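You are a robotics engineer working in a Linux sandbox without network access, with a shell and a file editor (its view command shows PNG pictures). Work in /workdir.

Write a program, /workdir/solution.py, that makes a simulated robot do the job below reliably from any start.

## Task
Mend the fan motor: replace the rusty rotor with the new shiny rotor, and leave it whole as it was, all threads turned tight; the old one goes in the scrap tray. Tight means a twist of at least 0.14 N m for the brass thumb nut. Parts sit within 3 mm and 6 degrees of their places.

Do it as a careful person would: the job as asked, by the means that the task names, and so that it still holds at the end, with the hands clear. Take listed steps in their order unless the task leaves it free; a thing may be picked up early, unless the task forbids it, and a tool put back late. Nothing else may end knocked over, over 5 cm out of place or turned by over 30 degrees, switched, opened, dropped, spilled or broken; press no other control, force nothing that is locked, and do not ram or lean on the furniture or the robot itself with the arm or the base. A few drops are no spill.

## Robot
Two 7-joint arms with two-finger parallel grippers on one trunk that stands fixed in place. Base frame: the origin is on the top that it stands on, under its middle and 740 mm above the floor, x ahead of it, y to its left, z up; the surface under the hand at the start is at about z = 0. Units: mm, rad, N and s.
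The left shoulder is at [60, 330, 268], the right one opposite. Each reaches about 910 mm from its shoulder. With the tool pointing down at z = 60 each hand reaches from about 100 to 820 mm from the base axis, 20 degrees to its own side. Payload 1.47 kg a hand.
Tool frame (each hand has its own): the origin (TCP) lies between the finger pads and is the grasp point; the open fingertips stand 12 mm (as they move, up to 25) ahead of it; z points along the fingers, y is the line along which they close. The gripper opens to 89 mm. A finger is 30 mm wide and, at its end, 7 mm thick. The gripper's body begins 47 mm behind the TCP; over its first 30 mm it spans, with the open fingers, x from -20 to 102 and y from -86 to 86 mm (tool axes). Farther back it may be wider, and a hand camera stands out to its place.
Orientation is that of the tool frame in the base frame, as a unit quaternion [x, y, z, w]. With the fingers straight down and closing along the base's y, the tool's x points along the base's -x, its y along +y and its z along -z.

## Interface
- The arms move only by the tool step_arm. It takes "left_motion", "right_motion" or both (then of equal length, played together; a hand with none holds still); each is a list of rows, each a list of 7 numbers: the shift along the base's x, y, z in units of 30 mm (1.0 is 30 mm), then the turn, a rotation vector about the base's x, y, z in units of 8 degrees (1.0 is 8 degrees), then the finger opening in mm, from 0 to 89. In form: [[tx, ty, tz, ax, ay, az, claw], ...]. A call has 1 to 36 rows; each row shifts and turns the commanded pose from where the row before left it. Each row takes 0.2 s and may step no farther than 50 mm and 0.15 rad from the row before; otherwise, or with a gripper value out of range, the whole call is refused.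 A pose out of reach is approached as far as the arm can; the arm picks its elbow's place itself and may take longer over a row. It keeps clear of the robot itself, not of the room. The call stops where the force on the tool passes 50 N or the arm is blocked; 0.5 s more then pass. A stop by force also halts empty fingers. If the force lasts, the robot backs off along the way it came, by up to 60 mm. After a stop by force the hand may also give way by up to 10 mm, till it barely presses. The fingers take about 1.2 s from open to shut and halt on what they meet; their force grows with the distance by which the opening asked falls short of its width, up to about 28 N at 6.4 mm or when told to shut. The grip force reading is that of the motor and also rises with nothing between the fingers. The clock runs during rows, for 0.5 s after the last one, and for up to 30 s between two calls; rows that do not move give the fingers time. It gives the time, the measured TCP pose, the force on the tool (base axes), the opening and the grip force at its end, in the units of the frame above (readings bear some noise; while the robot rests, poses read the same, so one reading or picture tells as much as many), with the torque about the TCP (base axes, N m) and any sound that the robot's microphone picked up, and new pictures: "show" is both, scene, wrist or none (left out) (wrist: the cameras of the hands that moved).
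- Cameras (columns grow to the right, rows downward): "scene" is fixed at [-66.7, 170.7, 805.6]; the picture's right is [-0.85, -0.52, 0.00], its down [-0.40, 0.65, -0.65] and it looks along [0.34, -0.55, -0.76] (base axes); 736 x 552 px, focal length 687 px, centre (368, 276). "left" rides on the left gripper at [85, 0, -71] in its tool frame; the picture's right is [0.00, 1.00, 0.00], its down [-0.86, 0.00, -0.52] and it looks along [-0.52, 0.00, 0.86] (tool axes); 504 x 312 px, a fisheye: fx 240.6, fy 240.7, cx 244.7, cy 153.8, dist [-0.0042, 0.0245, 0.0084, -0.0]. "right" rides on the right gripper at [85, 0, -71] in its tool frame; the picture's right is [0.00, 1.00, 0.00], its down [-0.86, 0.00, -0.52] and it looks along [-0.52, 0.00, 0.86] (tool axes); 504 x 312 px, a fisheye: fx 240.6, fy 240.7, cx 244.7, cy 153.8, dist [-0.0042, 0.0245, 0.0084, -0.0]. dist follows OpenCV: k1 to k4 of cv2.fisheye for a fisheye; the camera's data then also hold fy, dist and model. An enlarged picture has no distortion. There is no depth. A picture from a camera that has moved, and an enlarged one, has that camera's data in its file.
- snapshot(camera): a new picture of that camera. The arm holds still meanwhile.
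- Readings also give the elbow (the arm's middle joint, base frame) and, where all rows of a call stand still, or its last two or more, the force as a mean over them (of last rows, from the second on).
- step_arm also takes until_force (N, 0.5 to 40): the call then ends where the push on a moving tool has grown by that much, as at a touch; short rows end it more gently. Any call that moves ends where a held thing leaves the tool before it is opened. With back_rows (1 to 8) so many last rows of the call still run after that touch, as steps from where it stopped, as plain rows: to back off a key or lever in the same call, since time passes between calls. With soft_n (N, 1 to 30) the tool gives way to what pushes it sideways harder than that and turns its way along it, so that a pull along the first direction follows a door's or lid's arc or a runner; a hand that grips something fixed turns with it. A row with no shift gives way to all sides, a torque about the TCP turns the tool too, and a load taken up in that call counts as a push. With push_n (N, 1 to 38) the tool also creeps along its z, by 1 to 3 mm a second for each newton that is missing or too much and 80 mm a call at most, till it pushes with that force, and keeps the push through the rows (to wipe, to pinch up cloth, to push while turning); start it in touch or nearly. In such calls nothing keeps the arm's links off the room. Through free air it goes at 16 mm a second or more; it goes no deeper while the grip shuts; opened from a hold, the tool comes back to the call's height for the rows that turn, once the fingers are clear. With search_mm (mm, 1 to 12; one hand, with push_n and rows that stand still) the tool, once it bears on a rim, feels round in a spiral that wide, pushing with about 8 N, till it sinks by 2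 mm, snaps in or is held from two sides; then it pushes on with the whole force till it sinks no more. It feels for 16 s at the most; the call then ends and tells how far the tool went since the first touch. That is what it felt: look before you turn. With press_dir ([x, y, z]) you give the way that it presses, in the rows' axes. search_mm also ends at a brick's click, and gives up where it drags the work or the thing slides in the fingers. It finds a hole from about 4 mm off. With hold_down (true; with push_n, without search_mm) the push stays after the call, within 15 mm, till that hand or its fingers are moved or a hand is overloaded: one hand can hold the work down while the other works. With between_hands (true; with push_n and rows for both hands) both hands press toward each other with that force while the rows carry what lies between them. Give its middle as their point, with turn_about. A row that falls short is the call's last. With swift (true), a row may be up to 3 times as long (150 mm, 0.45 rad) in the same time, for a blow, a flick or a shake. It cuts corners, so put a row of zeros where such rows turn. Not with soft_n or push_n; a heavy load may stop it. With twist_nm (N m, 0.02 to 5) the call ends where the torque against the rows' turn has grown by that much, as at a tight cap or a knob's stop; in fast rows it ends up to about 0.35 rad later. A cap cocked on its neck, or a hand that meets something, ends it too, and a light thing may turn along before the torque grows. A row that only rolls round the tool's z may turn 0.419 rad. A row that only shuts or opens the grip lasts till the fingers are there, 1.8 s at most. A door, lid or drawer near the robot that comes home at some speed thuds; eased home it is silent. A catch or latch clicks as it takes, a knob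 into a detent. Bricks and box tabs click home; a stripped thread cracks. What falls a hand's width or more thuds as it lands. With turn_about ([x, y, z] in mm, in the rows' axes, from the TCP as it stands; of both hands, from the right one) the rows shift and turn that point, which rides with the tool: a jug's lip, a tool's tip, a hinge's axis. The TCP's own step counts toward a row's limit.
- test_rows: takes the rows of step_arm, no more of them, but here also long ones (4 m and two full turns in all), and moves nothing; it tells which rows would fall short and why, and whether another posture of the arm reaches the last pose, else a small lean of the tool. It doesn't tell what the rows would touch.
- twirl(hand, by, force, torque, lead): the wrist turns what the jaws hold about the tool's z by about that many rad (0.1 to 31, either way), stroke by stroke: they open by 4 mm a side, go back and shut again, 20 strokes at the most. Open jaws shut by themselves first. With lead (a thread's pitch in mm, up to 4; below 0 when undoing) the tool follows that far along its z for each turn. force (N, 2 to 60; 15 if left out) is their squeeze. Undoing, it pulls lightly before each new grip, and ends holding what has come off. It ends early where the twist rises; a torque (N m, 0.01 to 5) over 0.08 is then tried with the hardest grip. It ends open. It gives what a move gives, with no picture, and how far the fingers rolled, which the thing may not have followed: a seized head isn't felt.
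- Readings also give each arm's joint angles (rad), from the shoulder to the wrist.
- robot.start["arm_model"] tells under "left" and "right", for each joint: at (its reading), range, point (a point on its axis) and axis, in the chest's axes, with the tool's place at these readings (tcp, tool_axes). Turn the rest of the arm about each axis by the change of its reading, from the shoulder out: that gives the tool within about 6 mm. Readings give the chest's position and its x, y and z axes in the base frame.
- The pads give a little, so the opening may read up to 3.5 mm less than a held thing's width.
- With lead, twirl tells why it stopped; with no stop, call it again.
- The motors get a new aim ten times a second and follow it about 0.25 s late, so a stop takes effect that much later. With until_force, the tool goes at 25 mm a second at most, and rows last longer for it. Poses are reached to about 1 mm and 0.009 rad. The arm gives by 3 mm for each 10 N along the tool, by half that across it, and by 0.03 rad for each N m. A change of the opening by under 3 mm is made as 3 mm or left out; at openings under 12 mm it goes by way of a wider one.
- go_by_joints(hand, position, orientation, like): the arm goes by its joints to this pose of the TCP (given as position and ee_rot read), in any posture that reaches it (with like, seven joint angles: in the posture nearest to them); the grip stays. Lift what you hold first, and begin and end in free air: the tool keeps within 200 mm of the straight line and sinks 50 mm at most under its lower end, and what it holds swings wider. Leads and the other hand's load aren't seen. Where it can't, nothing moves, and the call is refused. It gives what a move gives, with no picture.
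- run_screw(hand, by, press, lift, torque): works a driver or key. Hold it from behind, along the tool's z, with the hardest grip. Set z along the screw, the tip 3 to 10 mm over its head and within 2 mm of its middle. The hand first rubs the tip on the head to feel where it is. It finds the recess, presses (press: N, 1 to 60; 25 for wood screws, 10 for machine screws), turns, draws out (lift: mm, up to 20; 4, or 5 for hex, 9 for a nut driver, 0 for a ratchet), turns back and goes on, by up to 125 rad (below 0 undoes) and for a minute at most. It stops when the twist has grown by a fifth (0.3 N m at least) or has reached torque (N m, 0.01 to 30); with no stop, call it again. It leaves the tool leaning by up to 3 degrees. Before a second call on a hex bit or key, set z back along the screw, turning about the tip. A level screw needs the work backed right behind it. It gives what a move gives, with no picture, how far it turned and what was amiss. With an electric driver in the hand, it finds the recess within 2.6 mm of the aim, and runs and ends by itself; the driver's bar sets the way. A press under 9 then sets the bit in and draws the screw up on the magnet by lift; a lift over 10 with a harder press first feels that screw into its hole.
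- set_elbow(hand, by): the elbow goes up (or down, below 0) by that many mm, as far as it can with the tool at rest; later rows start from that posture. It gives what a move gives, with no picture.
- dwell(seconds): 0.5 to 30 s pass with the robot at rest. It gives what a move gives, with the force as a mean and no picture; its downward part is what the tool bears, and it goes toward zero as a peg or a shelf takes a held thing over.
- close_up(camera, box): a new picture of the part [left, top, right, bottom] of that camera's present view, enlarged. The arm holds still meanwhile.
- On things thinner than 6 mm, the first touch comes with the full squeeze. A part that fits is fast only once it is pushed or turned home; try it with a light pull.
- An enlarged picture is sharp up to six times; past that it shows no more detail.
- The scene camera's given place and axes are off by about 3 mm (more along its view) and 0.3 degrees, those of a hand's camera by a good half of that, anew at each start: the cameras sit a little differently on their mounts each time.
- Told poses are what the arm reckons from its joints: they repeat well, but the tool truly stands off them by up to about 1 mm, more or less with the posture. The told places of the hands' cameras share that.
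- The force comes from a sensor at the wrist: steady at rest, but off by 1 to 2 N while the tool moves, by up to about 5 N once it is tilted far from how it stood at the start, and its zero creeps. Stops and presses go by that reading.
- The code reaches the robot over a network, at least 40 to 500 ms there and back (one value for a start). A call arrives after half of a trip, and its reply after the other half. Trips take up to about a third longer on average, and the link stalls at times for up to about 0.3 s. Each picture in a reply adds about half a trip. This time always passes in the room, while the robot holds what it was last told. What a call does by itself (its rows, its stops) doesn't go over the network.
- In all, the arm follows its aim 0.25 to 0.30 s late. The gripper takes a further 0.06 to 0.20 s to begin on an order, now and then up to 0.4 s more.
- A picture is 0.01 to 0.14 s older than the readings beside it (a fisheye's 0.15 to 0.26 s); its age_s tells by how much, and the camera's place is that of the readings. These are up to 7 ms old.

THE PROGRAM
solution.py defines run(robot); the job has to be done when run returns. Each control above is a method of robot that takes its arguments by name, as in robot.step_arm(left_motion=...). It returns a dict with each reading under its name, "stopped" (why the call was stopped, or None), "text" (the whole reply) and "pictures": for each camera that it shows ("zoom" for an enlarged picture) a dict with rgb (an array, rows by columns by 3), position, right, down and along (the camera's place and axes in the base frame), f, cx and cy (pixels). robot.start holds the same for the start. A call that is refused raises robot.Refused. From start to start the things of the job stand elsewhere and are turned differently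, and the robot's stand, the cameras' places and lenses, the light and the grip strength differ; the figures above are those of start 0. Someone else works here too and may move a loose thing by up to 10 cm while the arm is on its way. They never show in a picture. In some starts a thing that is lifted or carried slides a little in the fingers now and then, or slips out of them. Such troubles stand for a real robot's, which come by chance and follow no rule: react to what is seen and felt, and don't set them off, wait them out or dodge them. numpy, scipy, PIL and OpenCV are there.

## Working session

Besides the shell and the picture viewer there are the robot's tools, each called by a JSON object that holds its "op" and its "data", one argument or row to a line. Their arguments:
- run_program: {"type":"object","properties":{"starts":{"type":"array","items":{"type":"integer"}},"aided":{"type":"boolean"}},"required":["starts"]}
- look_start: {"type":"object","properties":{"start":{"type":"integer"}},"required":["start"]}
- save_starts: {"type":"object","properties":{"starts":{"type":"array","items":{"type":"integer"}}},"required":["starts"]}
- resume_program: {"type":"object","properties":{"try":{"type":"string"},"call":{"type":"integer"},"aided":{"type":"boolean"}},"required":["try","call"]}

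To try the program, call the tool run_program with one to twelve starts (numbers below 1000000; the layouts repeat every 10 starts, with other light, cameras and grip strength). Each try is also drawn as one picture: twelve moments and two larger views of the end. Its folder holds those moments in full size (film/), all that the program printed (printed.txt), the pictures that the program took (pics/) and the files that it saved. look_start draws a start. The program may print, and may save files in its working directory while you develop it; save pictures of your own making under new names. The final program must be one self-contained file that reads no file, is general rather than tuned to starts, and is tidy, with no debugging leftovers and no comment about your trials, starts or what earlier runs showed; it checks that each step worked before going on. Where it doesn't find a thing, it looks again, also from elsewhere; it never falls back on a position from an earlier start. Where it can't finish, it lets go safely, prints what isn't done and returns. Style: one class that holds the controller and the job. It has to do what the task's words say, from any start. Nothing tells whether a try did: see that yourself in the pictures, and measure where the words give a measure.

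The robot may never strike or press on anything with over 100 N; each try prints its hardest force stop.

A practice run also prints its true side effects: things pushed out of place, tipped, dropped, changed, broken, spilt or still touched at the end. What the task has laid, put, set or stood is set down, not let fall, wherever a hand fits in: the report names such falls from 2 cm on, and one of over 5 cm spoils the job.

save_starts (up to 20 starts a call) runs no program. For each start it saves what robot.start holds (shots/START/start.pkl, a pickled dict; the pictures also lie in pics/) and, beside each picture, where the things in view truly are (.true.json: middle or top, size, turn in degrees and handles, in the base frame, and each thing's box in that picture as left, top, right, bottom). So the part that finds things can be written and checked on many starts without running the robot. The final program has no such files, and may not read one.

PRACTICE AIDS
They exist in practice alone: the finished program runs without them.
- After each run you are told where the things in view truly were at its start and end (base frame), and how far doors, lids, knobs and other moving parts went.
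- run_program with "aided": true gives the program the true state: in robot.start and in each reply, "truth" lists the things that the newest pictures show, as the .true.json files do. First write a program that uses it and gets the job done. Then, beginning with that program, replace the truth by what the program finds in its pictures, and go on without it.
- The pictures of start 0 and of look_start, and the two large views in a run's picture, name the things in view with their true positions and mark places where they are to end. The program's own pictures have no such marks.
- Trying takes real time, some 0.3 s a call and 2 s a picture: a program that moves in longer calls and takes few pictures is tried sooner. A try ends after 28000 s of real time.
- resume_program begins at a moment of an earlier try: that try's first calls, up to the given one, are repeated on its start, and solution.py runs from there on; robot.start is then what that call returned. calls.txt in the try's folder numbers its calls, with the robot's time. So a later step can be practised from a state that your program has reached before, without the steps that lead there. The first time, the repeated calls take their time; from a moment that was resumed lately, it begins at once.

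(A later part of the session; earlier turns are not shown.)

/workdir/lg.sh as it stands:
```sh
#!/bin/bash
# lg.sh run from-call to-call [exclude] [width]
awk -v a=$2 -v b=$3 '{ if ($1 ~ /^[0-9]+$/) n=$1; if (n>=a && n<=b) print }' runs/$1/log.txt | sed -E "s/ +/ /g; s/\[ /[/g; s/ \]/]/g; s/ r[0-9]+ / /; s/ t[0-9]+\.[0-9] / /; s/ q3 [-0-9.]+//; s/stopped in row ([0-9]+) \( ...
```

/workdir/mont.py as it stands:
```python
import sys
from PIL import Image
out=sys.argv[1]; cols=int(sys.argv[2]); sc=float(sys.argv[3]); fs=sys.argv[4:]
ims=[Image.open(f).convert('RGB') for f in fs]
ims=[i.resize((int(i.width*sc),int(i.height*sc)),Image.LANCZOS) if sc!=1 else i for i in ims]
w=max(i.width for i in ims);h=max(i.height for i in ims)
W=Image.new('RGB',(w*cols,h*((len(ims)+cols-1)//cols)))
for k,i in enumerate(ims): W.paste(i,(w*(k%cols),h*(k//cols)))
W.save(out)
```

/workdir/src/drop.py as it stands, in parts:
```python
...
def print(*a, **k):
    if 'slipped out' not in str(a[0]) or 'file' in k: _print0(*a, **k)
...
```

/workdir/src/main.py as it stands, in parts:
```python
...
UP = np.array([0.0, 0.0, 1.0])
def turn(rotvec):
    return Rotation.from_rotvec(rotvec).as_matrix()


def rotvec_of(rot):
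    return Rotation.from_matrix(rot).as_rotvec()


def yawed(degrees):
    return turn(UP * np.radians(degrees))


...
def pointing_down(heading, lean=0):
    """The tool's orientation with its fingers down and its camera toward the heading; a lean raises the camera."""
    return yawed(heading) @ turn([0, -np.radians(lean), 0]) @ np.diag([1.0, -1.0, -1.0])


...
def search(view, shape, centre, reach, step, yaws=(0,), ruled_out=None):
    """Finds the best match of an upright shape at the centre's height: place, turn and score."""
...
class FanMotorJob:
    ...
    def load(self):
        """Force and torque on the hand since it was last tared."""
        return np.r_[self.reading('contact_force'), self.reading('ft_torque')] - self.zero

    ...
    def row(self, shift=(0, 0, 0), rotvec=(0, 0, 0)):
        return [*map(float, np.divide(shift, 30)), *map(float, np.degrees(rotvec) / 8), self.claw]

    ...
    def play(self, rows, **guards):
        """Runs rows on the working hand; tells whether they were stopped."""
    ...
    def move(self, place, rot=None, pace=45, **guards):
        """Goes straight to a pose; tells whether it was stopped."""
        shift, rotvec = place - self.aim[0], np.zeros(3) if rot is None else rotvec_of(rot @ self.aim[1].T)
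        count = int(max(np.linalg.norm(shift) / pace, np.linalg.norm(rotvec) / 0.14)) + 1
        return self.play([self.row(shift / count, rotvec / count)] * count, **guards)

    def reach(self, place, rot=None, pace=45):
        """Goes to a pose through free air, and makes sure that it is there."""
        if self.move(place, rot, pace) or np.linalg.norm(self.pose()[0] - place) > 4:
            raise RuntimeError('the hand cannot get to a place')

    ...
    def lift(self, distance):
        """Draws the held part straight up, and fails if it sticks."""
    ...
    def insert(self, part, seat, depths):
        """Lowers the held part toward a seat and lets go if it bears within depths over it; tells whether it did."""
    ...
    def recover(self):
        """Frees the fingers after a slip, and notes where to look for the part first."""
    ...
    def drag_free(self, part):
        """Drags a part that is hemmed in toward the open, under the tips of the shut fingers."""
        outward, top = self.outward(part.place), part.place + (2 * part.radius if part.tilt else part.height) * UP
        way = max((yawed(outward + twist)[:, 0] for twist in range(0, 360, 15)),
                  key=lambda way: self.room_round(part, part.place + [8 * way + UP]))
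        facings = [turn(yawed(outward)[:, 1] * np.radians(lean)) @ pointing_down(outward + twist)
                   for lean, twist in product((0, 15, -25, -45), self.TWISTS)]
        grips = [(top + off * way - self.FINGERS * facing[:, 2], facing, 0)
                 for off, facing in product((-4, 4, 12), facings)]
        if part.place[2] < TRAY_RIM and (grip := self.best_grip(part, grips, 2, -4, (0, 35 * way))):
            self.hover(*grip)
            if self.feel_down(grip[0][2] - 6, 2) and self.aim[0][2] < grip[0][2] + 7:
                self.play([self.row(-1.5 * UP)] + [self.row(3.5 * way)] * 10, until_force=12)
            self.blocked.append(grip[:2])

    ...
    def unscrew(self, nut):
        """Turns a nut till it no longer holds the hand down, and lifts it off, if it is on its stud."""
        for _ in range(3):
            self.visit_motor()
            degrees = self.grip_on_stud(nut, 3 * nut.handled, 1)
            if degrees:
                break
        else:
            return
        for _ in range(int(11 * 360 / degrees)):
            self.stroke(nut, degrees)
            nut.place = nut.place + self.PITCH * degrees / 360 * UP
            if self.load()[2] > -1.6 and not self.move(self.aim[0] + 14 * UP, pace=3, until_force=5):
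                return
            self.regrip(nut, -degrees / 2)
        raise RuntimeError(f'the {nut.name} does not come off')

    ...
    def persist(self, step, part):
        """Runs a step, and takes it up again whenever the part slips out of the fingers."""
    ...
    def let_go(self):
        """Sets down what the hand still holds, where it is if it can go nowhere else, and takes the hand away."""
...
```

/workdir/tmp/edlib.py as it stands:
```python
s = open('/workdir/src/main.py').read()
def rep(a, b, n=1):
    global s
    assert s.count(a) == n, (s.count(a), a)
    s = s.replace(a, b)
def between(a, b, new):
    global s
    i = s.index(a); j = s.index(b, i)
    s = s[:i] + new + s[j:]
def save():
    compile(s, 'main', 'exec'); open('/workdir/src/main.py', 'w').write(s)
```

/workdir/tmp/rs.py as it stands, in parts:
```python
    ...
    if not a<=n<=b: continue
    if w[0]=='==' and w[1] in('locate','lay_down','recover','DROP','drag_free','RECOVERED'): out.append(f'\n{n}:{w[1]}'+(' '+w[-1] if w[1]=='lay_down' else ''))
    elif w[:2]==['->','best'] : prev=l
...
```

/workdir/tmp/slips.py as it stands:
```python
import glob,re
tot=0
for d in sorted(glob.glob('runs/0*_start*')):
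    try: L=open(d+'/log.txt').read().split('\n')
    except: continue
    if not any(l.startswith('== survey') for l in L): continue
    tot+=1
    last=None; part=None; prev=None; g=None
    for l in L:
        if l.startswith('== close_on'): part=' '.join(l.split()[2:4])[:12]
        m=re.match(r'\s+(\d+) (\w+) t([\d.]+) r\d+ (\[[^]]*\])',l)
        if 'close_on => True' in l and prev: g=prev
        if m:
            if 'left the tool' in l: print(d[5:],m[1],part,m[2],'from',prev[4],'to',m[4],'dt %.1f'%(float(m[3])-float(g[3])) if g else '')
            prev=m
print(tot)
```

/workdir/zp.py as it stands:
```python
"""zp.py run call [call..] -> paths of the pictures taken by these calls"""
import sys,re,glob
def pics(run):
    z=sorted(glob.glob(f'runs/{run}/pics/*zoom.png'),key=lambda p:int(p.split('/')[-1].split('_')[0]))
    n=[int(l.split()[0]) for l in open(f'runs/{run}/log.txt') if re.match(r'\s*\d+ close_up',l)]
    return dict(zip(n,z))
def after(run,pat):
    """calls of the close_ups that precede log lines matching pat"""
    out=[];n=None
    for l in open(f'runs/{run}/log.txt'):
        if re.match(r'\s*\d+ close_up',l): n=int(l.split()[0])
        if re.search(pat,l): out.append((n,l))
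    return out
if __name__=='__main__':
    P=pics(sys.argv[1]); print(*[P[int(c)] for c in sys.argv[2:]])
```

```bash
cd /workdir && for s in 173 177; do echo "#### $s"; n=$(grep -m1 -B3 "== recover" runs/051_start$s/log.txt | grep -E "^ +[0-9]+ " | tail -1 | awk '{print $1}'); grep "left the tool" runs/051_start$s/log.txt | cut -c1-120; python tmp/rs.py 051_start$s $n 999 | tr '\n' ' ' | sed -E 's/[0-9]*:locate//g; s/drag_free/D/g; s/[0-9]+:stray-\[[^]]*\][0-9.]+ /-/g' | cut -c1-2300; echo; done; python tmp/slips.py | tail -42 | cut -c1-130
```

```text
#### 173
 108:recover   --159:stray+[159 -220 10]0.95 t0 y49  160:D   164:stray+[159 -219 10]0.94 t0 y48  165:D   169:stray+[159 -220 10]0.96 t0 y48  170:D   174:stray+[159 -219 10]0.94 t0 y48  175:D   179:stray+[159 -220 10]0.93 t0 y48  180:D   184:stray+[159 -220 10]0.94 t0 y48  185:D   189:stray+[159 -220 10]0.94 t0 y48  190:D   194:stray+[159 -220 10]0.94 t0 y48  195:D   199:stray+[159 -220 10]0.96 t0 y48  200:D   204:stray+[159 -220 10]0.93 t0 y48  205:D   209:stray+[159 -220 10]0.94 t0 y48  210:D   214:stray+[159 -220 10]0.95 t0 y48  215:D   219:stray+[159 -220 10]0.93 t0 y48  220:D   224:stray+[159 -219 10]0.92 t0 y48  225:D 

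#### 177
   149 step4 t295.2 r746 [160.  -29.8 280.1] yaw-18.4/tilt0.0 F [-0.5  0.6  0.2] T [-0.09 -0.07  0.  ] op 0.0 21.0 q3 0.
   242 step4 t477.6 r1067 [159.7 -30.  280.2] yaw-18.3/tilt0.2 F [-0.4  0.1  0. ] T [ 0.   -0.08 -0.01] op 0.0 18.1 q3 0
touch@280  149:recover   --166:stray+[130 -43 10]0.99 t90 y196 sgrip([141 -39 40] yaw-163/tilt45 28) Tspac(130,-43,18,-72,90) close+  174:lay_down 66 Tspac(130,-43,43,-72,90) xxx touch@27 Tspac(259,-681,10,-99,69) Tspac(256,-681,8,-99,90)   194:stray+[255 -680 0]0.85 t90 y-10 ugrip([255 -680 31] yaw-75/tilt0 28) 200:stray+[255 -680 0]0.66 t90 y-11 sgrip([262 -681 27] yaw-10/tilt0 28) Tspac(256,-680,8,-101,90) close+  209:lay_down 66 Tspac(257,-680,33,-101,90) touch@23 Tspac(260,-680,11,68,156)   224:stray+[268 -683 0]0.95 t0 y-60 ugrip([268 -683 31] yaw-59/tilt0 28) 229:stray+[268 -682 0]0.69 t0 y-59 sight+ Tspac(269,-684,8,53,180) close+ Tspac(269,-684,33,53,180) ugrip([160 -30 41] yaw-18/tilt0 28) touch@280 Tspac(83,-32,18,-65,90)  242:recover Tspac(83,-30,18,-65,90)   --259:stray+[82 -30 10]0.99 t90 y206  260:D   264:stray+[82 -30 10]0.99 t90 y206  265:D   269:stray+[82 -30 10]0.99 t90 y206  270:D   274:stray+[82 -30 10]1.00 t90 y206  275:D   279:stray+[82 -30 10]0.99 t90 y206  280:D   284:stray+[82 -30 10]0.99 t90 y206  285:D   289:stray+[82 -30 10]1.00 t90 y206  290:D   294:stray+[82 -30 10]0.99 t90 y206  295:D   299:stray+[82 -30 10]0.98 t90 y206  300:D   304:stray+[82 -30 10]1.00 t90 y206  305:D   309:stray+[82 -30 10]1.00 t90 y206  310:D   314:stray+[82 -30 10]1.00 t90 y206  315:D   319:stray+[82 -30 10]1.00 t90 y206  320:D   324:stray+[82 -30 10]1.00 t90 y206  325:D 

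034_start99 56 first nut go_b from [244.7  87.9 280.2] to [297.  326.4 281.8] dt 70.4
036_start110 111 cover go_b from [ 208.6 -288.7  280.3] to [232.5 -71.3 286.7] dt 6.7
037_start130 110 cover step3 from [ 206.6 -288.3  206.2] to [ 207.3 -288.6  280.9] dt 4.6
038_start135 148 rusty rotor go_b from [ 209.5 -259.5  281. ] to [ 278.9 -504.3  285.4] dt 6.1
039_start153 163 second nut go_b from [ 199.8 -191.1  280.1] to [ 284.3 -266.7  293.9] dt 67.3
042_start152 150 second nut step7 from [ 356.5 -239.7   68.1] to [ 356.6 -239.    76.2] dt 2.5
042_start154 219 second nut step2 from [159.6 283.3  38.8] to [162.1 281.   44.1] dt 110.9
043_start151 163 second nut go_b from [ 189.6 -107.   279.9] to [ 264.2 -204.4  284.7] dt 76.8
043_start151 241 second nut step5 from [ 377.7 -477.1  280.2] to [ 377.4 -475.9  115.2] dt 24.6
043_start152 107 first nut step5 from [ 157.  -645.1  279.8] to [ 157.8 -644.   227.3] dt 16.2
043_start153 101 first nut step4 from [240.1  -9.7 279.5] to [240.2  -9.8 279.8] dt 11.5
044_start161 97 second nut step5 from [ 188.5 -108.9  150.3] to [ 188.4 -109.4  164.4] dt 62.0
044_start162 102 second nut step6 from [ 410.2 -640.5  280.1] to [ 410.6 -640.1   75.8] dt 76.9
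044_start162 250 cover step6 from [ 320.6 -699.1   80.7] to [ 320.9 -698.9  213.2] dt 3.6
044_start163 160 rusty rotor go_b from [ 183.8 -147.4  280. ] to [ 238.7 -298.   284. ] dt 6.3
044_start168 112 cover step2 from [ 231.5 -303.7  146. ] to [ 230.6 -304.1  172.7] dt 2.4
044_start168 264 second nut step7 from [ 159.9 -712.6   54.4] to [ 159.3 -712.1  182.9] dt 3.6
045_start160 143 spacer step6 from [  99.4 -569.5  280.5] to [ 100.2 -570.5  188. ] dt 8.3
045_start160 490 shiny rotor step1 from [ 307.9 -200.6   35.9] to [ 310.6 -199.6   68.4] dt 2.1
045_start161 117 cover step2 from [188.8 -60.8 144.8] to [188.9 -60.4 201.8] dt 2.7
045_start161 598 shiny rotor step4 from [ 154.5 -552.5  279.9] to [ 155.2 -551.9  280.1] dt 9.8
045_start162 287 shiny rotor step1 from [ 246.6 -157.7   35.4] to [ 249.3 -155.4   68.6] dt 2.4
045_start162 349 shiny rotor step1 from [194.1 -82.5  50.1] to [197.4 -80.2  82.5] dt 2.3
045_start162 472 shiny rotor step6 from [193.3 -80.   74.2] to [193.6 -80.3 202.7] dt 3.3
045_start162 558 shiny rotor step1 from [193.9 -80.2  49.2] to [194.1 -80.2  74.7] dt 1.7
045_start162 713 shiny rotor step1 from [194.6 -78.5  49.4] to [197.8 -77.1  80.2] dt 2.5
045_start162 983 shiny rotor step6 from [192.5 -81.1  74.5] to [192.  -80.8 194.3] dt 3.3
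045_start162 1162 shiny rotor step6 from [192.3 -80.5  74.9] to [191.9 -80.2 194.6] dt 3.5
045_start166 223 rusty rotor step1 from [ 245.  -494.2  280.1] to [ 245.1 -494.3  279.8] dt 4.4
045_start167 330 rusty rotor step6 from [ 195.2 -641.2   74.4] to [ 195.  -641.3  186.8] dt 3.1
045_start169 63 first nut step4 from [244.7  87.8 163.8] to [244.5  87.8 279.1] dt 65.6
045_start169 1533 shiny rotor go_b from [165.  519.1 280.3] to [162.5 515.5 288.3] dt 8.0
045_start169 1643 shiny rotor step5 from [220.5 589.7 140.3] to [220.1 589.8 244.5] dt 3.1
049_start161 140 spacer go_b from [ 289.  -255.6  279.7] to [ 289.3 -254.9  280.3] dt 7.7
049_start162 204 rusty rotor step6 from [ 255.3 -485.1  279.9] to [ 255.5 -484.7  279.8] dt 11.4
049_start162 331 rusty rotor step1 from [ 268.9 -537.2   39.8] to [ 270.5 -539.2   71.4] dt 2.4
049_start163 200 rusty rotor go_b from [ 145.5 -528.2  279.6] to [ 192.2 -399.   281.4] dt 7.1
049_start166 555 rusty rotor step6 from [ 373.7 -436.4   72.3] to [ 372.1 -436.7  175.2] dt 4.0
050_start163 185 rusty rotor step7 from [ 165.8 -452.1   68.5] to [ 165.6 -452.1  181.3] dt 3.1
051_start177 149 spacer step4 from [159.7 -29.7 279.7] to [160.  -29.8 280.1] dt 11.3
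051_start177 242 spacer step4 from [159.7 -30.  279.8] to [159.7 -30.  280.2] dt 13.0
193
```

```bash
cd /workdir && ./lg.sh 051_start173 92 109 "^$" 210 | tail -42
```

```text
 T fan motor body (184,-146,63,-70,0)
 T cover (184,-146,111,-70,0)
 T nut (250,11,8,107,0) (201,-191,124,32,0)
 T rusty rotor (184,-146,103,-70,0)
 93 step14 [201.3 -190.4 145.2] yaw-96.6/tilt0.1 F [0.1 0.4 -0.7] T [-0.04 0.02 0.01] op 30.0 0.0 
 94 step15 [201.5 -190.9 145.9] yaw-175.9/tilt0.3 F [2.8 -4. -3.] T [0.09 0.03 0.] op 21.6 27.8 
 T nut (250,11,8,107,0) (201,-191,125,-47,0)
 95 step14 [202.2 -191.3 146.] yaw-97.0 F [0.1 -0.4 -0.6] T [0.05 0. 0.02] op 29.6 0.0 
 96 step15 [201. -191.5 146.7] yaw-176.6/tilt0.3 F [-6.1 -0.5 -1.2] T [-0.01 0.04 0.01] op 21.6 28.2 
 T nut (250,11,8,107,0) (201,-191,126,-129,0)
 97 step5 [201. -191.5 146.7] yaw-176.1/tilt0.5 F [-2.5 -1.4 -0.5] T [0. 0. 0.01] op 21.6 27.7 uf5 TOUCH2
 98 step14 [203.3 -193.1 147.] yaw-96.3/tilt0.1 F [-0.2 0.4 -0.4] T [-0.04 -0.05 0.01] op 30.4 0.0 
 99 step15 [200.4 -193.9 147.7] yaw-176.2/tilt0.6 F [-8.1 1.1 0.2] T [-0.04 0.09 0.01] op 22.0 28.3 
 T fan motor body (183,-149,63,-68,0)
 T cover (183,-149,111,-68,0)
 T nut (250,11,8,107,0) (201,-194,126,151,0)
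 T rusty rotor (183,-149,103,-68,0)
 100 step5 [200.5 -193.9 147.7] yaw-176.2/tilt0.7 F [-4.6 0.9 0.7] T [0.01 0.05 0.01] op 22.0 28.6 uf5 TOUCH2
 T fan motor body (184,-149,63,-68,0)
 101 step14 [204.4 -192.2 148.1] yaw-96.1/tilt0.4 F [0.1 -0.1 -0.7] T [0.02 0.01 0.02] op 30.0 0.0 
 102 step15 [204.1 -194. 148.7] yaw-176.2/tilt0.5 F [1.3 -2.4 -1.9] T [-0.17 -0.1 0.] op 21.6 28.0 
 T fan motor body (184,-150,63,-67,0)
 T cover (184,-150,111,-67,0)
 T nut (250,11,8,107,0) (202,-194,127,72,0)
 T rusty rotor (184,-150,103,-67,0)
 103 step5 [204. -194. 148.7] yaw-176.2/tilt0.6 F [-1.8 -2.2 0.6] T [-0.01 -0.03 0.03] op 21.6 28.3 uf5 TOUCH2
 T fan motor body (184,-150,63,-68,0)
 T cover (184,-150,111,-68,0)
 T rusty rotor (184,-150,103,-68,0)
 104 step14 [201.7 -192.2 148.3] yaw-96.6 F [0. 0.2 -0.6] T [-0.03 -0.03 0.] op 29.6 0.0 
 105 step15 [203.6 -193.8 149.7] yaw-176.0/tilt0.4 F [5.3 -8.3 -0.4] T [-0.16 -0.13 0.03] op 21.2 27.8 
 T fan motor body (184,-150,63,-67,0)
 T cover (184,-150,111,-67,0)
 T nut (250,11,8,107,0) (202,-194,129,-10,0)
 T rusty rotor (184,-150,103,-67,0)
 106 step5 [203.5 -193.1 152.3] yaw-175.5/tilt0.6 F [1.8 -2.7 1.3] T [-0.1 -0.08 0.02] op 21.2 27.9 uf5 TOUCH3
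 T nut (250,11,8,107,0) (202,-193,131,-9,1)
 107 step14 [199.8 -191.8 148.3] yaw-97.4/tilt0.1 F [0.3 0.3 -0.5] T [-0.02 0.04 0.02] op 30.4 0.0 
 T nut (250,11,8,107,0) (160,-220,20,28,0)
 108 step15 [199.5 -192.5 149.5] yaw-177.1/tilt0.2 F [0.1 0.3 -0.8] T [-0.04 0. 0.03] op 0.0 22.3 
== recover
 109 step2 [199.6 -192.2 149.8] yaw-177.1/tilt0.1 F [-0.2 0.2 -0.3] T [-0.03 -0.04 0.02] op 32.0 0.1 
```

```bash
cd /workdir && cat runs/051_start*/log.txt runs/050_start*/log.txt | grep -o "stopped.*" | sed -E 's/[0-9.]+/N/g; s/left|right/H/g' | cut -c1-260 | sort | uniq -c | sort -rn | head -12; awk '$1>=84 && $1<=108' runs/051_start173/err.txt; grep -h "search_mm" runs/051_start*/log.txt | cut -c150-520 | head -3
```

```text
    225 stopped in row N (H hand): the force on the tool changed by as much as was asked; the commanded pose now lies on the row's line, as far along as the tool got
     20 stopped in row N (H hand): the torque grew by the amount asked; the commanded pose is now the measured one
      8 stopped in row N (H hand): it sank and bears again, or is held from two sides; the commanded pose is now the measured one
      3 stopped in row N (H hand): the held thing H the tool; the commanded pose is now the measured one
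84 0.35 0.22 0.40 -0.16 0.01 -0.19
85 0.05 0.12 0.20 -0.08 -0.08 -0.19
86 0.45 -0.58 -0.78 -0.23 -0.01 -0.06
88 -0.35 1.42 0.42 -0.16 -0.20 -0.63
89 0.45 -0.58 -1.06 -0.22 -0.35 -0.08
91 0.05 1.68 0.44 -0.31 0.29 -1.02
92 0.95 0.68 -0.73 0.01 -0.23 -0.52
93 -0.57 2.16 -0.13 0.02 0.43 -1.15
94 -0.37 1.66 -1.21 0.12 -0.11 -0.37
95 -0.21 2.14 -0.11 -0.06 0.36 -1.06
96 -1.41 1.94 -1.19 0.33 0.47 -0.66
98 0.89 0.34 0.11 0.35 -0.25 -0.81
99 -2.01 -0.46 -0.97 -0.12 0.11 -0.70
101 2.87 1.14 0.43 0.52 -0.30 -0.16
102 2.57 -0.66 -0.74 -0.33 -0.47 -0.30
104 0.17 1.14 -0.14 0.41 0.40 -0.01
105 2.07 -0.46 -0.52 0.13 -0.57 0.65
107 -1.73 1.54 -0.92 -0.32 0.33 -1.03
108 -2.03 0.84 -1.50 0.22 0.35 -0.79
m': 3} the right tool went since the first touch: [-0.5, -0.5, -8.3] | stopped in row 2 (right hand): it sank and bears again, or is held from two sides; the commanded pose is now the measured one
mm': 3} the right tool went since the first touch: [-0.7, -0.1, -0.1] | stopped in row 2 (right hand): it sank and bears again, or is held from two sides; the commanded pose is now the measured one
 3} the left tool went since the first touch: [1.4, -0.2, 0.0] | stopped in row 2 (left hand): it sank and bears again, or is held from two sides; the commanded pose is now the measured one
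```

```bash
cd /workdir && cat > tmp/side.py <<'E'
"""side forces at the ends of nut strokes"""
import sys,re,glob,numpy as np
for d in sorted(glob.glob(f'runs/{sys.argv[1]}_start*')):
    out=[];cur=None
    for l in open(d+'/log.txt'):
        if l.startswith(('== unscrew','== run_down')): cur=[]; out.append(cur)
        if l.startswith(('== tighten','== put_aside')): cur=None
        m=re.search(r'step(\d+) .* F \[([^]]*)\].* op ([\d.]+)',l)
        if m and cur is not None and int(m[1])>=9 and float(m[3])<24: cur.append(np.hypot(*map(float,m[2].split()[:2])))
    print(d[-3:],' | '.join(' '.join('%d'%round(v) for v in c) for c in out))
E
python tmp/side.py 051
```

```text
172 4 1 1 1 1 1 1 0 | 4 5 2 2 3 4 4 4 | 4 5 2 2 2 1 2 1 | 2 2 2 1 1 2 2 0
173 1 1 1 1 2 1 0 0 | 6 8 7 5 6 8 3 10 0 | 
174 3 6 4 2 1 3 1 1 | 2 3 3 2 3 3 3 3 | 3 4 3 1 1 1 2 1 | 4 1 3 1 1 3 2 1
175 4 5 1 0 1 1 1 1 | 1 2 2 2 2 1 1 2 | 3 3 3 2 2 2 2 1 | 2 2 2 1 1 2 2 0
176 1 3 1 4 5 3 3 1 | 5 1 1 1 1 1 1 1 | 5 7 6 4 6 4 4 1 | 6 1 1 1 1 1 1 3
177 5 8 4 5 4 4 1 1 | 3 5 4 4 4 5 6 1
178 3 5 2 0 1 0 0 1 | 1 4 5 0 1 0 1 0 | 6 1 3 1 2 3 3 1 | 6 2 1 1 2 1 1 2
179 3 3 3 8 5 0 1 0 | 0 0 1 0 1 1 3 1 | 4 2 2 1 3 3 0 3 | 4 3 3 4 1 1 0 3
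180 3 1 5 4 7 1 5 4 | 7 1 7 0 4 3 5 5 | 2 3 5 2 5 1 1 2 | 4 3 4 2 2 2 1 1
181 5 1 0 1 1 1 1 0 | 6 1 1 6 1 0 0 0 | 4 4 2 4 4 0 0 2 | 3 1 2 1 2 2 3 1
182 4 5 3 3 3 3 3 3 | 4 4 1 1 4 1 1 0 | 5 2 1 1 1 1 0 3 | 5 4 4 1 4 2 4 2
183 1 1 1 3 1 2 3 1 | 1 0 0 0 1 0 1 0 | 3 2 3 3 4 4 2 2 | 5 1 2 2 2 2 1 2
```

```bash
cd /workdir/tmp && cat > e91.py <<'E'
from edlib import *
between('''        """Goes straight to a pose; tells whether it was stopped."""''', "    def reach(", '''        """Goes straight to a pose; tells whether it was stopped. After a touch the commanded pose stays on the line."""
        rot = self.aim[1] if rot is None else rot
        shift, rotvec = place - self.aim[0], rotvec_of(rot @ self.aim[1].T)
        count = int(max(np.linalg.norm(shift) / pace, np.linalg.norm(rotvec) / 0.14)) + 1
        stopped = self.play([self.row(shift / count, rotvec / count)] * count, **guards)
        if stopped and "on the row's line" in self.reply['stopped']:
            self.aim = place + (self.aim[0] - place) @ shift / (shift @ shift + 1e-9) * shift, rot
        return stopped

''')
rep("""            if self.load()[2] > -1.6 and not self.move(self.aim[0] + 14 * UP, pace=3, until_force=5):
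                return
""", """            start = self.aim[0]
            if self.load()[2] > -1.6 and not self.move(start + 14 * UP, pace=3, until_force=5):
                return
            if self.aim[0][2] > start[2] + 1.2:
                return self.lift(12)
""")
between("        facings = [turn(yawed(outward)[:, 1]", "        grips = [(top + off", '''        tips = [(0, 0), *product((20, 40), range(0, 360, 45))]
        facings = [turn(yawed(outward + side)[:, 1] * np.radians(lean)) @ pointing_down(outward + twist)
                   for (lean, side), twist in product(tips, self.TWISTS)]
''')
save()
E
python e91.py; awk 'length>120' ../src/main.py; cat ../mkres.py; cat x7.py | head -30; grep -n "until_force" ../src/main.py | cut -c1-140
```

```text
"""mkres.py RUN  |  mkres.py experiment.py RUN:CALL ... : builds solution.py that resumes with the job's state at those calls"""
import sys, pickle, zlib, base64
if len(sys.argv) < 3: print(' '.join('%d:%s(%s)' % k for k in pickle.load(open(f'runs/{sys.argv[1]}/states.pkl', 'rb'))[0])); sys.exit()
out = []
for a in sys.argv[2:]:
    run, n = a.split(':'); n = int(n)
    states, start = pickle.load(open(f'runs/{run}/states.pkl', 'rb'))
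    key = [k for k in states if k[0] == n][0]
    refused = k = 0
    for l in open(f'runs/{run}/log.txt'):
        w = l.split()
        if w and w[0].isdigit(): k = int(w[0])
        if 'REFUSED' in l and k < n: refused += 1
    t = [float(l.split()[1]) for l in open(f'runs/{run}/calls.txt') if l.split()[0] == str(n)][0]
    out.append((t, n, states[key], start)); print(run, key, 'call', n, t)
blob = base64.b64encode(zlib.compress(pickle.dumps(out), 9))
open('solution.py', 'w').write(open('src/main.py').read() + open('src/dev.py').read() + f'_RESUME = {blob!r}\n' + open(sys.argv[1]).read())

def _exp(self):
    for hand in ('left', 'right'): self.park(hand)
    self.use('right'); self.travel(np.array([300., -300, 0]))
    for name, centre, azs in (('own', self.shoulder(), (0, 60)), ('other', self.shoulder('left'), (-30, -70))):
        for az in azs:
            for twist, lean in ((0, -15), (0, -30), (45, -30), (140, 30), (-140, 30), (140, 50), (-140, 50)):
                out = ''
                for r in (90, 110, 130, 150, 170, 190, 210, 230):
                    tcp = centre + yawed(az) @ [r, 0, 30]
                    facing = pointing_down(az + twist, lean)
                    far = centre + yawed(az) @ [260, 0, 280]
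                    ok = self.can_get_to(tcp, facing)
                    ok2 = ok or abs(wrap(az + twist - self.outward(tcp))) < 150 and self.in_reach((far, pointing_down(self.outward(far))), (far, facing), (at_height(far, 120), facing), (tcp + 45 * UP, facing), (tcp, facing))
                    out += '#' if ok else '+' if ok2 else '.'
                print(name, az, twist, lean, out)
FanMotorJob.run = _exp
441:        return self.move(at_height(self.aim[0], height), pace=4, until_force=force)
859:        if self.move(tcp, until_force=4) and not (grip and self.aim[0][2] < tcp[2] + 1.3 * part.radius):
882:            if not self.move(at_height(self.aim[0], height), until_force=9):
924:            if self.move(part.place + (part.height + 40 + 15 * part.stray) * UP, until_force=5):
1040:                self.move(at_height(tcp, self.aim[0][2]), facing, until_force=6)
1095:        self.move(tcp + 45 * UP, until_force=8)
1121:                self.play([self.row(-1.5 * UP)] + [self.row(3.5 * way)] * 10, until_force=12)
1233:            if self.load()[2] > -1.6 and not self.move(start + 14 * UP, pace=3, until_force=5):
1301:            if not self.play([self.row(shift) for shift in np.diff([self.aim[0], *ahead], axis=0)], until_force=12):
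```

```bash
cd /workdir && cat > tmp/x8.py <<'E'

def _exp(self):
    part = self.held
    self.recover()
    try: self.persist(self.take_off, part)
    except self.troubles as e: print(e)
    self.let_go()
FanMotorJob.run = _exp
E
python mkres.py tmp/x8.py 051_start173:108 051_start177:242
```

```text
051_start173 (108, 'recover', '') call 108 221.3
051_start177 (242, 'recover', '') call 242 477.6
```

{"op": "resume_program", "data": {
  "try": "051_start173",
  "call": 108,
  "aided": true
}}

```text
start 173: the program ran to its end; ended at 479 s after 166 calls; force stops 0; side effects: none; picture: runs/052_start173/film.png
truly, at the start (base frame, mm): fan motor body middle [185.0, -146.0, 63.0], turned -70.0 degrees; shiny rotor middle [251.0, 100.0, 75.0], turned -87.0 degrees; motor end cover middle [185.0, -146.0, 111.0], turned -70.0 degrees; brass thumb nut middle [168.0, -101.0, 122.0], turned -70.0 degrees; brass thumb nut middle [201.0, -191.0, 122.0], turned -70.0 degrees; rusty rotor middle [185.0, -146.0, 103.0], turned -70.0 degrees; scrap tray top [192.0, -399.0, 4.0], turned -89.0 degrees; fan motor leaflet middle [430.0, -140.0, 133.0], turned -96.0 degrees; scrap tray middle [192.0, -399.0, 16.0], turned -89.0 degrees; motor parts rest middle [192.0, 152.0, 15.0], turned -87.0 degrees
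truly, at the end (base frame, mm): fan motor body middle [184.0, -150.0, 63.0], turned -67.0 degrees; shiny rotor middle [251.0, 100.0, 75.0], turned -87.0 degrees; motor end cover middle [184.0, -150.0, 111.0], turned -67.0 degrees; brass thumb nut middle [250.0, 11.0, 8.0], turned 107.0 degrees; brass thumb nut middle [92.0, -244.0, 8.0], turned -158.0 degrees; rusty rotor middle [184.0, -150.0, 103.0], turned -67.0 degrees; scrap tray top [192.0, -399.0, 4.0], turned -89.0 degrees; scrap tray middle [192.0, -399.0, 16.0], turned -89.0 degrees; fan motor leaflet middle [430.0, -140.0, 133.0], turned -96.0 degrees; blue work t-shirt middle [481.0, 287.0, 43.0], its own corners (two of the hem, then the upper outer ends) [[596.0, 214.0, 2.0], [487.0, 289.0, 1.0], [518.0, 417.0, 1.0], [485.0, 175.0, 1.0]], the middle of its top edge [366.0, 325.0, 4.0], 14% lying open
the second nut cannot be picked up
calls 274 t 479.2 real 525
```

{"op": "resume_program", "data": {
  "try": "051_start177",
  "call": 242,
  "aided": true
}}

```text
start 177: the program ran to its end; ended at 766 s after 131 calls; force stops 0; side effects: none; picture: runs/053_start177/film.png
truly, at the start (base frame, mm): fan motor body middle [205.0, -322.0, 63.0], turned -78.0 degrees; shiny rotor middle [229.0, -110.0, 75.0], turned -87.0 degrees; motor end cover middle [205.0, -322.0, 111.0], turned -78.0 degrees; brass thumb nut middle [194.0, -275.0, 122.0], turned -78.0 degrees; brass thumb nut middle [215.0, -368.0, 122.0], turned -78.0 degrees; rusty rotor middle [205.0, -322.0, 103.0], turned -78.0 degrees; scrap tray top [202.0, -551.0, 4.0], turned -66.0 degrees; blue work t-shirt middle [473.0, 119.0, 43.0], its own corners (two of the hem, then the upper outer ends) [[592.0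, 53.0, 2.0], [479.0, 121.0, 1.0], [501.0, 250.0, 1.0], [484.0, 7.0, 1.0]], the middle of its top edge [355.0, 150.0, 4.0], 14% lying open; fan motor leaflet middle [470.0, -298.0, 133.0], turned -73.0 degrees; motor parts rest middle [171.0, -57.0, 15.0], turned -87.0 degrees; scrap tray middle [202.0, -551.0, 16.0], turned -66.0 degrees
truly, at the end (base frame, mm): fan motor body middle [205.0, -322.0, 63.0], turned -78.0 degrees; shiny rotor middle [229.0, -110.0, 75.0], turned -87.0 degrees; nylon spacer middle [85.0, -36.0, 18.0], turned -57.0 degrees; motor end cover middle [329.0, -470.0, 21.0], turned -109.0 degrees; brass thumb nut middle [299.0, 0.0, 8.0], turned -153.0 degrees; brass thumb nut middle [300.0, 50.0, 8.0], turned 56.0 degrees; rusty rotor middle [205.0, -322.0, 103.0], turned -78.0 degrees; scrap tray top [202.0, -551.0, 4.0], turned -66.0 degrees; motor parts rest middle [171.0, -57.0, 15.0], turned -87.0 degrees; blue work t-shirt middle [473.0, 119.0, 43.0], its own corners (two of the hem, then the upper outer ends) [[592.0, 53.0, 2.0], [479.0, 121.0, 1.0], [501.0, 250.0, 1.0], [484.0, 7.0, 1.0]], the middle of its top edge [355.0, 150.0, 4.0], 14% lying open
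the spacer cannot be picked up
calls 373 t 766.3 real 572
```

```bash
cd /workdir && for r in 052_start173 053_start177; do python tmp/rs.py $r 0 999 | tr '\n' ' ' | sed -E 's/[0-9]*:locate//g; s/drag_free/D/g; s/[0-9]+:stray-\[[^]]*\][0-9.]+ /-/g' | cut -c1-700; echo; done; ./lg.sh 053_start177 259 285 "close_up|best|sight|locate|T (fan|cover|nut|rusty|shiny|scrap|blue)" 190 | head -40
```

```text
 0:recover   --159:stray+[159 -220 10]0.95 t0 y49  160:D touch@49 Tthum(159,-220,20,28,1) Tthum(124,-239,8,-162,180)   --183:stray+[124 -237 0]0.96 t0 y56  184:D touch@38 Tthum(93,-244,8,-159,180) Tthum(92,-244,8,-158,180)   --208:stray+[92 -243 0]0.91 t180 y68  209:D touch@35   221:stray+[91 -243 0]0.95 t180 y70  222:D   226:stray+[91 -243 0]0.94 t180 y70  227:D   231:stray+[91 -243 0]0.94 t180 y70  232:D   236:stray+[91 -243 0]0.94 t180 y70  237:D   241:stray+[91 -243 0]0.94 t180 y70  242:D   246:stray+[91 -243 0]0.94 t180 y70  247:D   251:stray+[91 -243 0]0.94 t180 y70  252:D   256:stray+[91 -243 0]0.94 t180 y70  257:D   261:stray+[91 -243 0]0.93 t180 y70  262:D   266:stray+[91 -243 0]0.9

 0:recover   --259:stray+[82 -31 10]0.94 t90 y206  260:D touch@44 Tspac(86,-36,18,-57,90)   272:stray+[85 -36 10]1.00 t90 y216  273:D touch@47 Tspac(84,-36,18,-57,90)   284:stray+[84 -36 10]0.98 t90 y215  285:D touch@47   297:stray+[84 -36 10]0.99 t90 y215  298:D   309:stray+[84 -36 10]0.98 t90 y215  310:D touch@49 Tspac(85,-36,18,-56,90) Tspac(85,-36,18,-54,90)   322:stray+[85 -36 10]1.00 t90 y215  323:D touch@47 Tspac(85,-35,18,-56,90) Tspac(85,-36,18,-57,90)   335:stray+[84 -36 10]1.00 t90 y215  336:D   340:stray+[84 -36 10]0.99 t90 y215  341:D   345:stray+[84 -36 10]0.99 t90 y215  346:D   350:stray+[85 -36 10]1.00 t90 y215  351:D   355:stray+[85 -35 10]0.99 t90 y215  356:D   360:stray+[8

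== try_to_take spacer
== upright_grip spacer [82.53 -31.1 10.] 0
== rescue spacer
== stray_grip spacer list25
 260 step1 [79. -33.6 280.2] yaw86.4/tilt0.2 F [-0.5 0.2 0.1] T [-0.02 -0.07 0.] op 28.2 0.1 
== drag_free spacer
 261 test every row is in reach
== hover [104.82 -27.22 45.46] yaw-25.5/tilt40.0 0
 262 go_b [104.5 -27.4 280.5] yaw81.4/tilt0.3 F [-0.2 0.5 0.1] T [-0.09 -0.05 -0.01] op 28.2 0.0 
 263 step5 [104.3 -27.5 279.9] yaw-25.7/tilt0.2 F [-0.2 0.1 -0.5] T [-0.01 -0.05 0.01] op 0.0 23.1 
 264 step6 [105.2 -27.4 280.4] yaw-25.3/tilt40.0 F [-0.4 -0.5 0.] T [0.04 -0.07 -0.03] op 0.0 22.0 
 265 step5 [104.7 -27.6 89.8] yaw-25.3/tilt40.0 F [-0.9 -0.7 0.6] T [0.11 -0.16 0.] op 0.0 22.5 uf8 
 T relay foam pad (200,-31,-253,-89,0)
 266 step13 [104.7 -27.4 44.2] yaw-25.3/tilt39.9 F [-0.4 -0.6 2.] T [0.12 -0.13 -0.03] op 0.0 22.7 uf2 TOUCH13
 267 step11 [133.7 -47.4 43.] yaw-25.3/tilt39.9 F [-0.8 -0.6 0.6] T [0.1 -0.15 -0.01] op 0.0 22.9 uf12 
 T nylon spacer (86,-36,18,-57,90)
 268 step7 [133.7 -47.3 280.2] yaw-25.4/tilt40.2 F [-0.7 -0.6 0.4] T [0.09 -0.13 -0.02] op 0.0 22.8 
 269 step6 [134.1 -47.3 279.7] yaw-25.1/tilt0.4 F [-0.1 0.3 -0.1] T [-0.06 -0.03 -0.01] op 0.0 22.9 
== make_room spacer [82.53 -31.1 10.]
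 270 go_b [82. -31.5 279.6] yaw85.9/tilt0.3 F [-0.4 0.5 0.] T [-0.07 -0.07 0.02] op 0.0 22.1 
== try_to_take spacer
== upright_grip spacer [85.83 -36.05 10.] 0
== rescue spacer
== stray_grip spacer list25
 273 step1 [82. -31.7 279.6] yaw85.7/tilt0.4 F [-0.1 0.1 0.3] T [-0.02 -0.04 0.01] op 0.0 22.8 
== drag_free spacer
 274 test every row is in reach
== hover [108.17 -32.45 45.46] yaw77.0/tilt40.0 0
 275 go_b [108.1 -32.4 279.6] yaw80.7/tilt0.2 F [-0.3 0.4 -0.1] T [-0.06 -0.07 0.] op 0.0 22.0 
 276 step6 [107.6 -32.4 280.1] yaw77.4/tilt40.0 F [-1.1 -0.8 0.3] T [0.1 -0.15 0.01] op 0.0 22.8 
 277 step5 [107.8 -32.5 91.3] yaw77.4/tilt40.0 F [-0.4 -0.9 0.9] T [0.15 -0.14 -0.05] op 0.0 22.9 uf8 
 278 step13 [108. -32.6 47.3] yaw77.4/tilt40.0 F [-0.2 -0.8 0.2] T [0.1 -0.06 -0.07] op 0.0 23.0 uf2 TOUCH13
 T nylon spacer (84,-36,18,-57,90)
 279 step11 [137.2 -52.8 46.] yaw77.4/tilt40.0 F [-0.5 -0.7 0.8] T [0.14 -0.13 -0.04] op 0.0 22.8 uf12 
 280 step7 [137. -53.1 280.8] yaw77.4/tilt39.9 F [-0.8 -0.8 0.5] T [0.11 -0.13 -0.03] op 0.0 22.5 
 281 step6 [136.7 -53.3 280.7] yaw77.1/tilt0.4 F [-0.4 0. 0.] T [-0.01 -0.07 0.] op 0.0 22.6 
== make_room spacer [85.83 -36.05 10.]
 282 go_b [85.8 -36.2 279.9] yaw85.1/tilt0.3 F [-0.2 0.4 -0.1] T [-0.04 -0.03 0.] op 0.0 22.7 
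== try_to_take spacer
== upright_grip spacer [84.18 -36.05 10.] 0
```

```bash
cd /workdir && grep close_up runs/051_start177/log.txt | awk '$1>242 && $1<260' ; python zp.py 051_start177 256 259 | xargs python mont.py tmp/m.png 3 1 runs/051_start177/film/11_*.png
```

```text
   247 close_up [203, 40, 287, 124]
   250 close_up [146, 0, 346, 200]
   253 close_up [203, 40, 287, 124]
   256 close_up [110, 0, 381, 271]
   259 close_up [203, 41, 287, 125]
```

View /workdir/tmp/m.png

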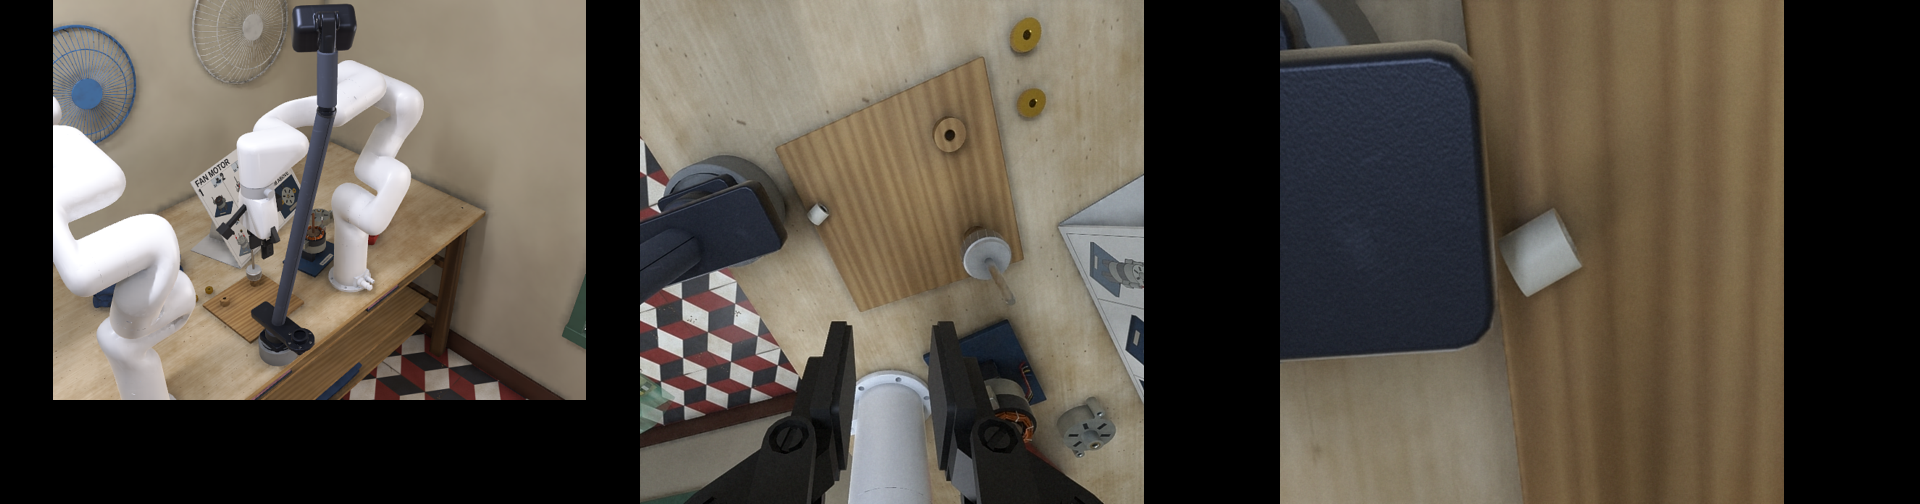

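```bash
cd /workdir && cat > tmp/tri.py <<'E'
import sys, json, numpy as np
sys.path.insert(0,'/workdir'); import zp
P=zp.pics('051_start177')
def ray(c,u,v):
    j=json.load(open(P[c].replace('.png','.json'))); 
    d=np.array(j['along'])+(u-j['cx'])/j['f']*np.array(j['right'])+(v-j['cy'])/j['f']*np.array(j['down']); return np.array(j['position']),d/np.linalg.norm(d)
def tri(*rs):
    A=sum(np.eye(3)-np.outer(d,d) for _,d in rs); b=sum((np.eye(3)-np.outer(d,d))@p for p,d in rs); return np.linalg.solve(A,b).round()
print(tri(ray(256,120,183),ray(259,186,60)), tri(ray(256,145,246),ray(259,207,338)))
for uv in ((148,215),(120,165),(70,155),(25,185)):
    p,d=ray(256,*uv); print([(p+d*(z-p[2])/d[2]).round() for z in (0,50)])
for uv in ((45,226),(55,256),(0,235),(0,285)):
    p,d=ray(256,*uv); print('pole',[(p+d*(z-p[2])/d[2]).round() for z in (90,130)])
E
python tmp/tri.py || cat $(python zp.py 051_start177 256 | sed 's/.png/.json/')
```

```text
[72. 23. 82.] [ 72. -26.  97.]
[array([ 48., -25.,   0.]), array([ 68., -14.,  50.])]
[array([45., 29.,  0.]), array([65., 32., 50.])]
[array([ 4., 52.,  0.]), array([30., 52., 50.])]
[array([-56.,  42.,   0.]), array([-21.,  43.,  50.])]
pole [array([ 1., 12., 90.]), array([ 30.,  18., 130.])]
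pole [array([ -7., -13.,  90.]), array([ 23.,  -3., 130.])]
pole [array([-38.,  17.,  90.]), array([ -3.,  23., 130.])]
pole [array([-69., -21.,  90.]), array([-30., -10., 130.])]
```

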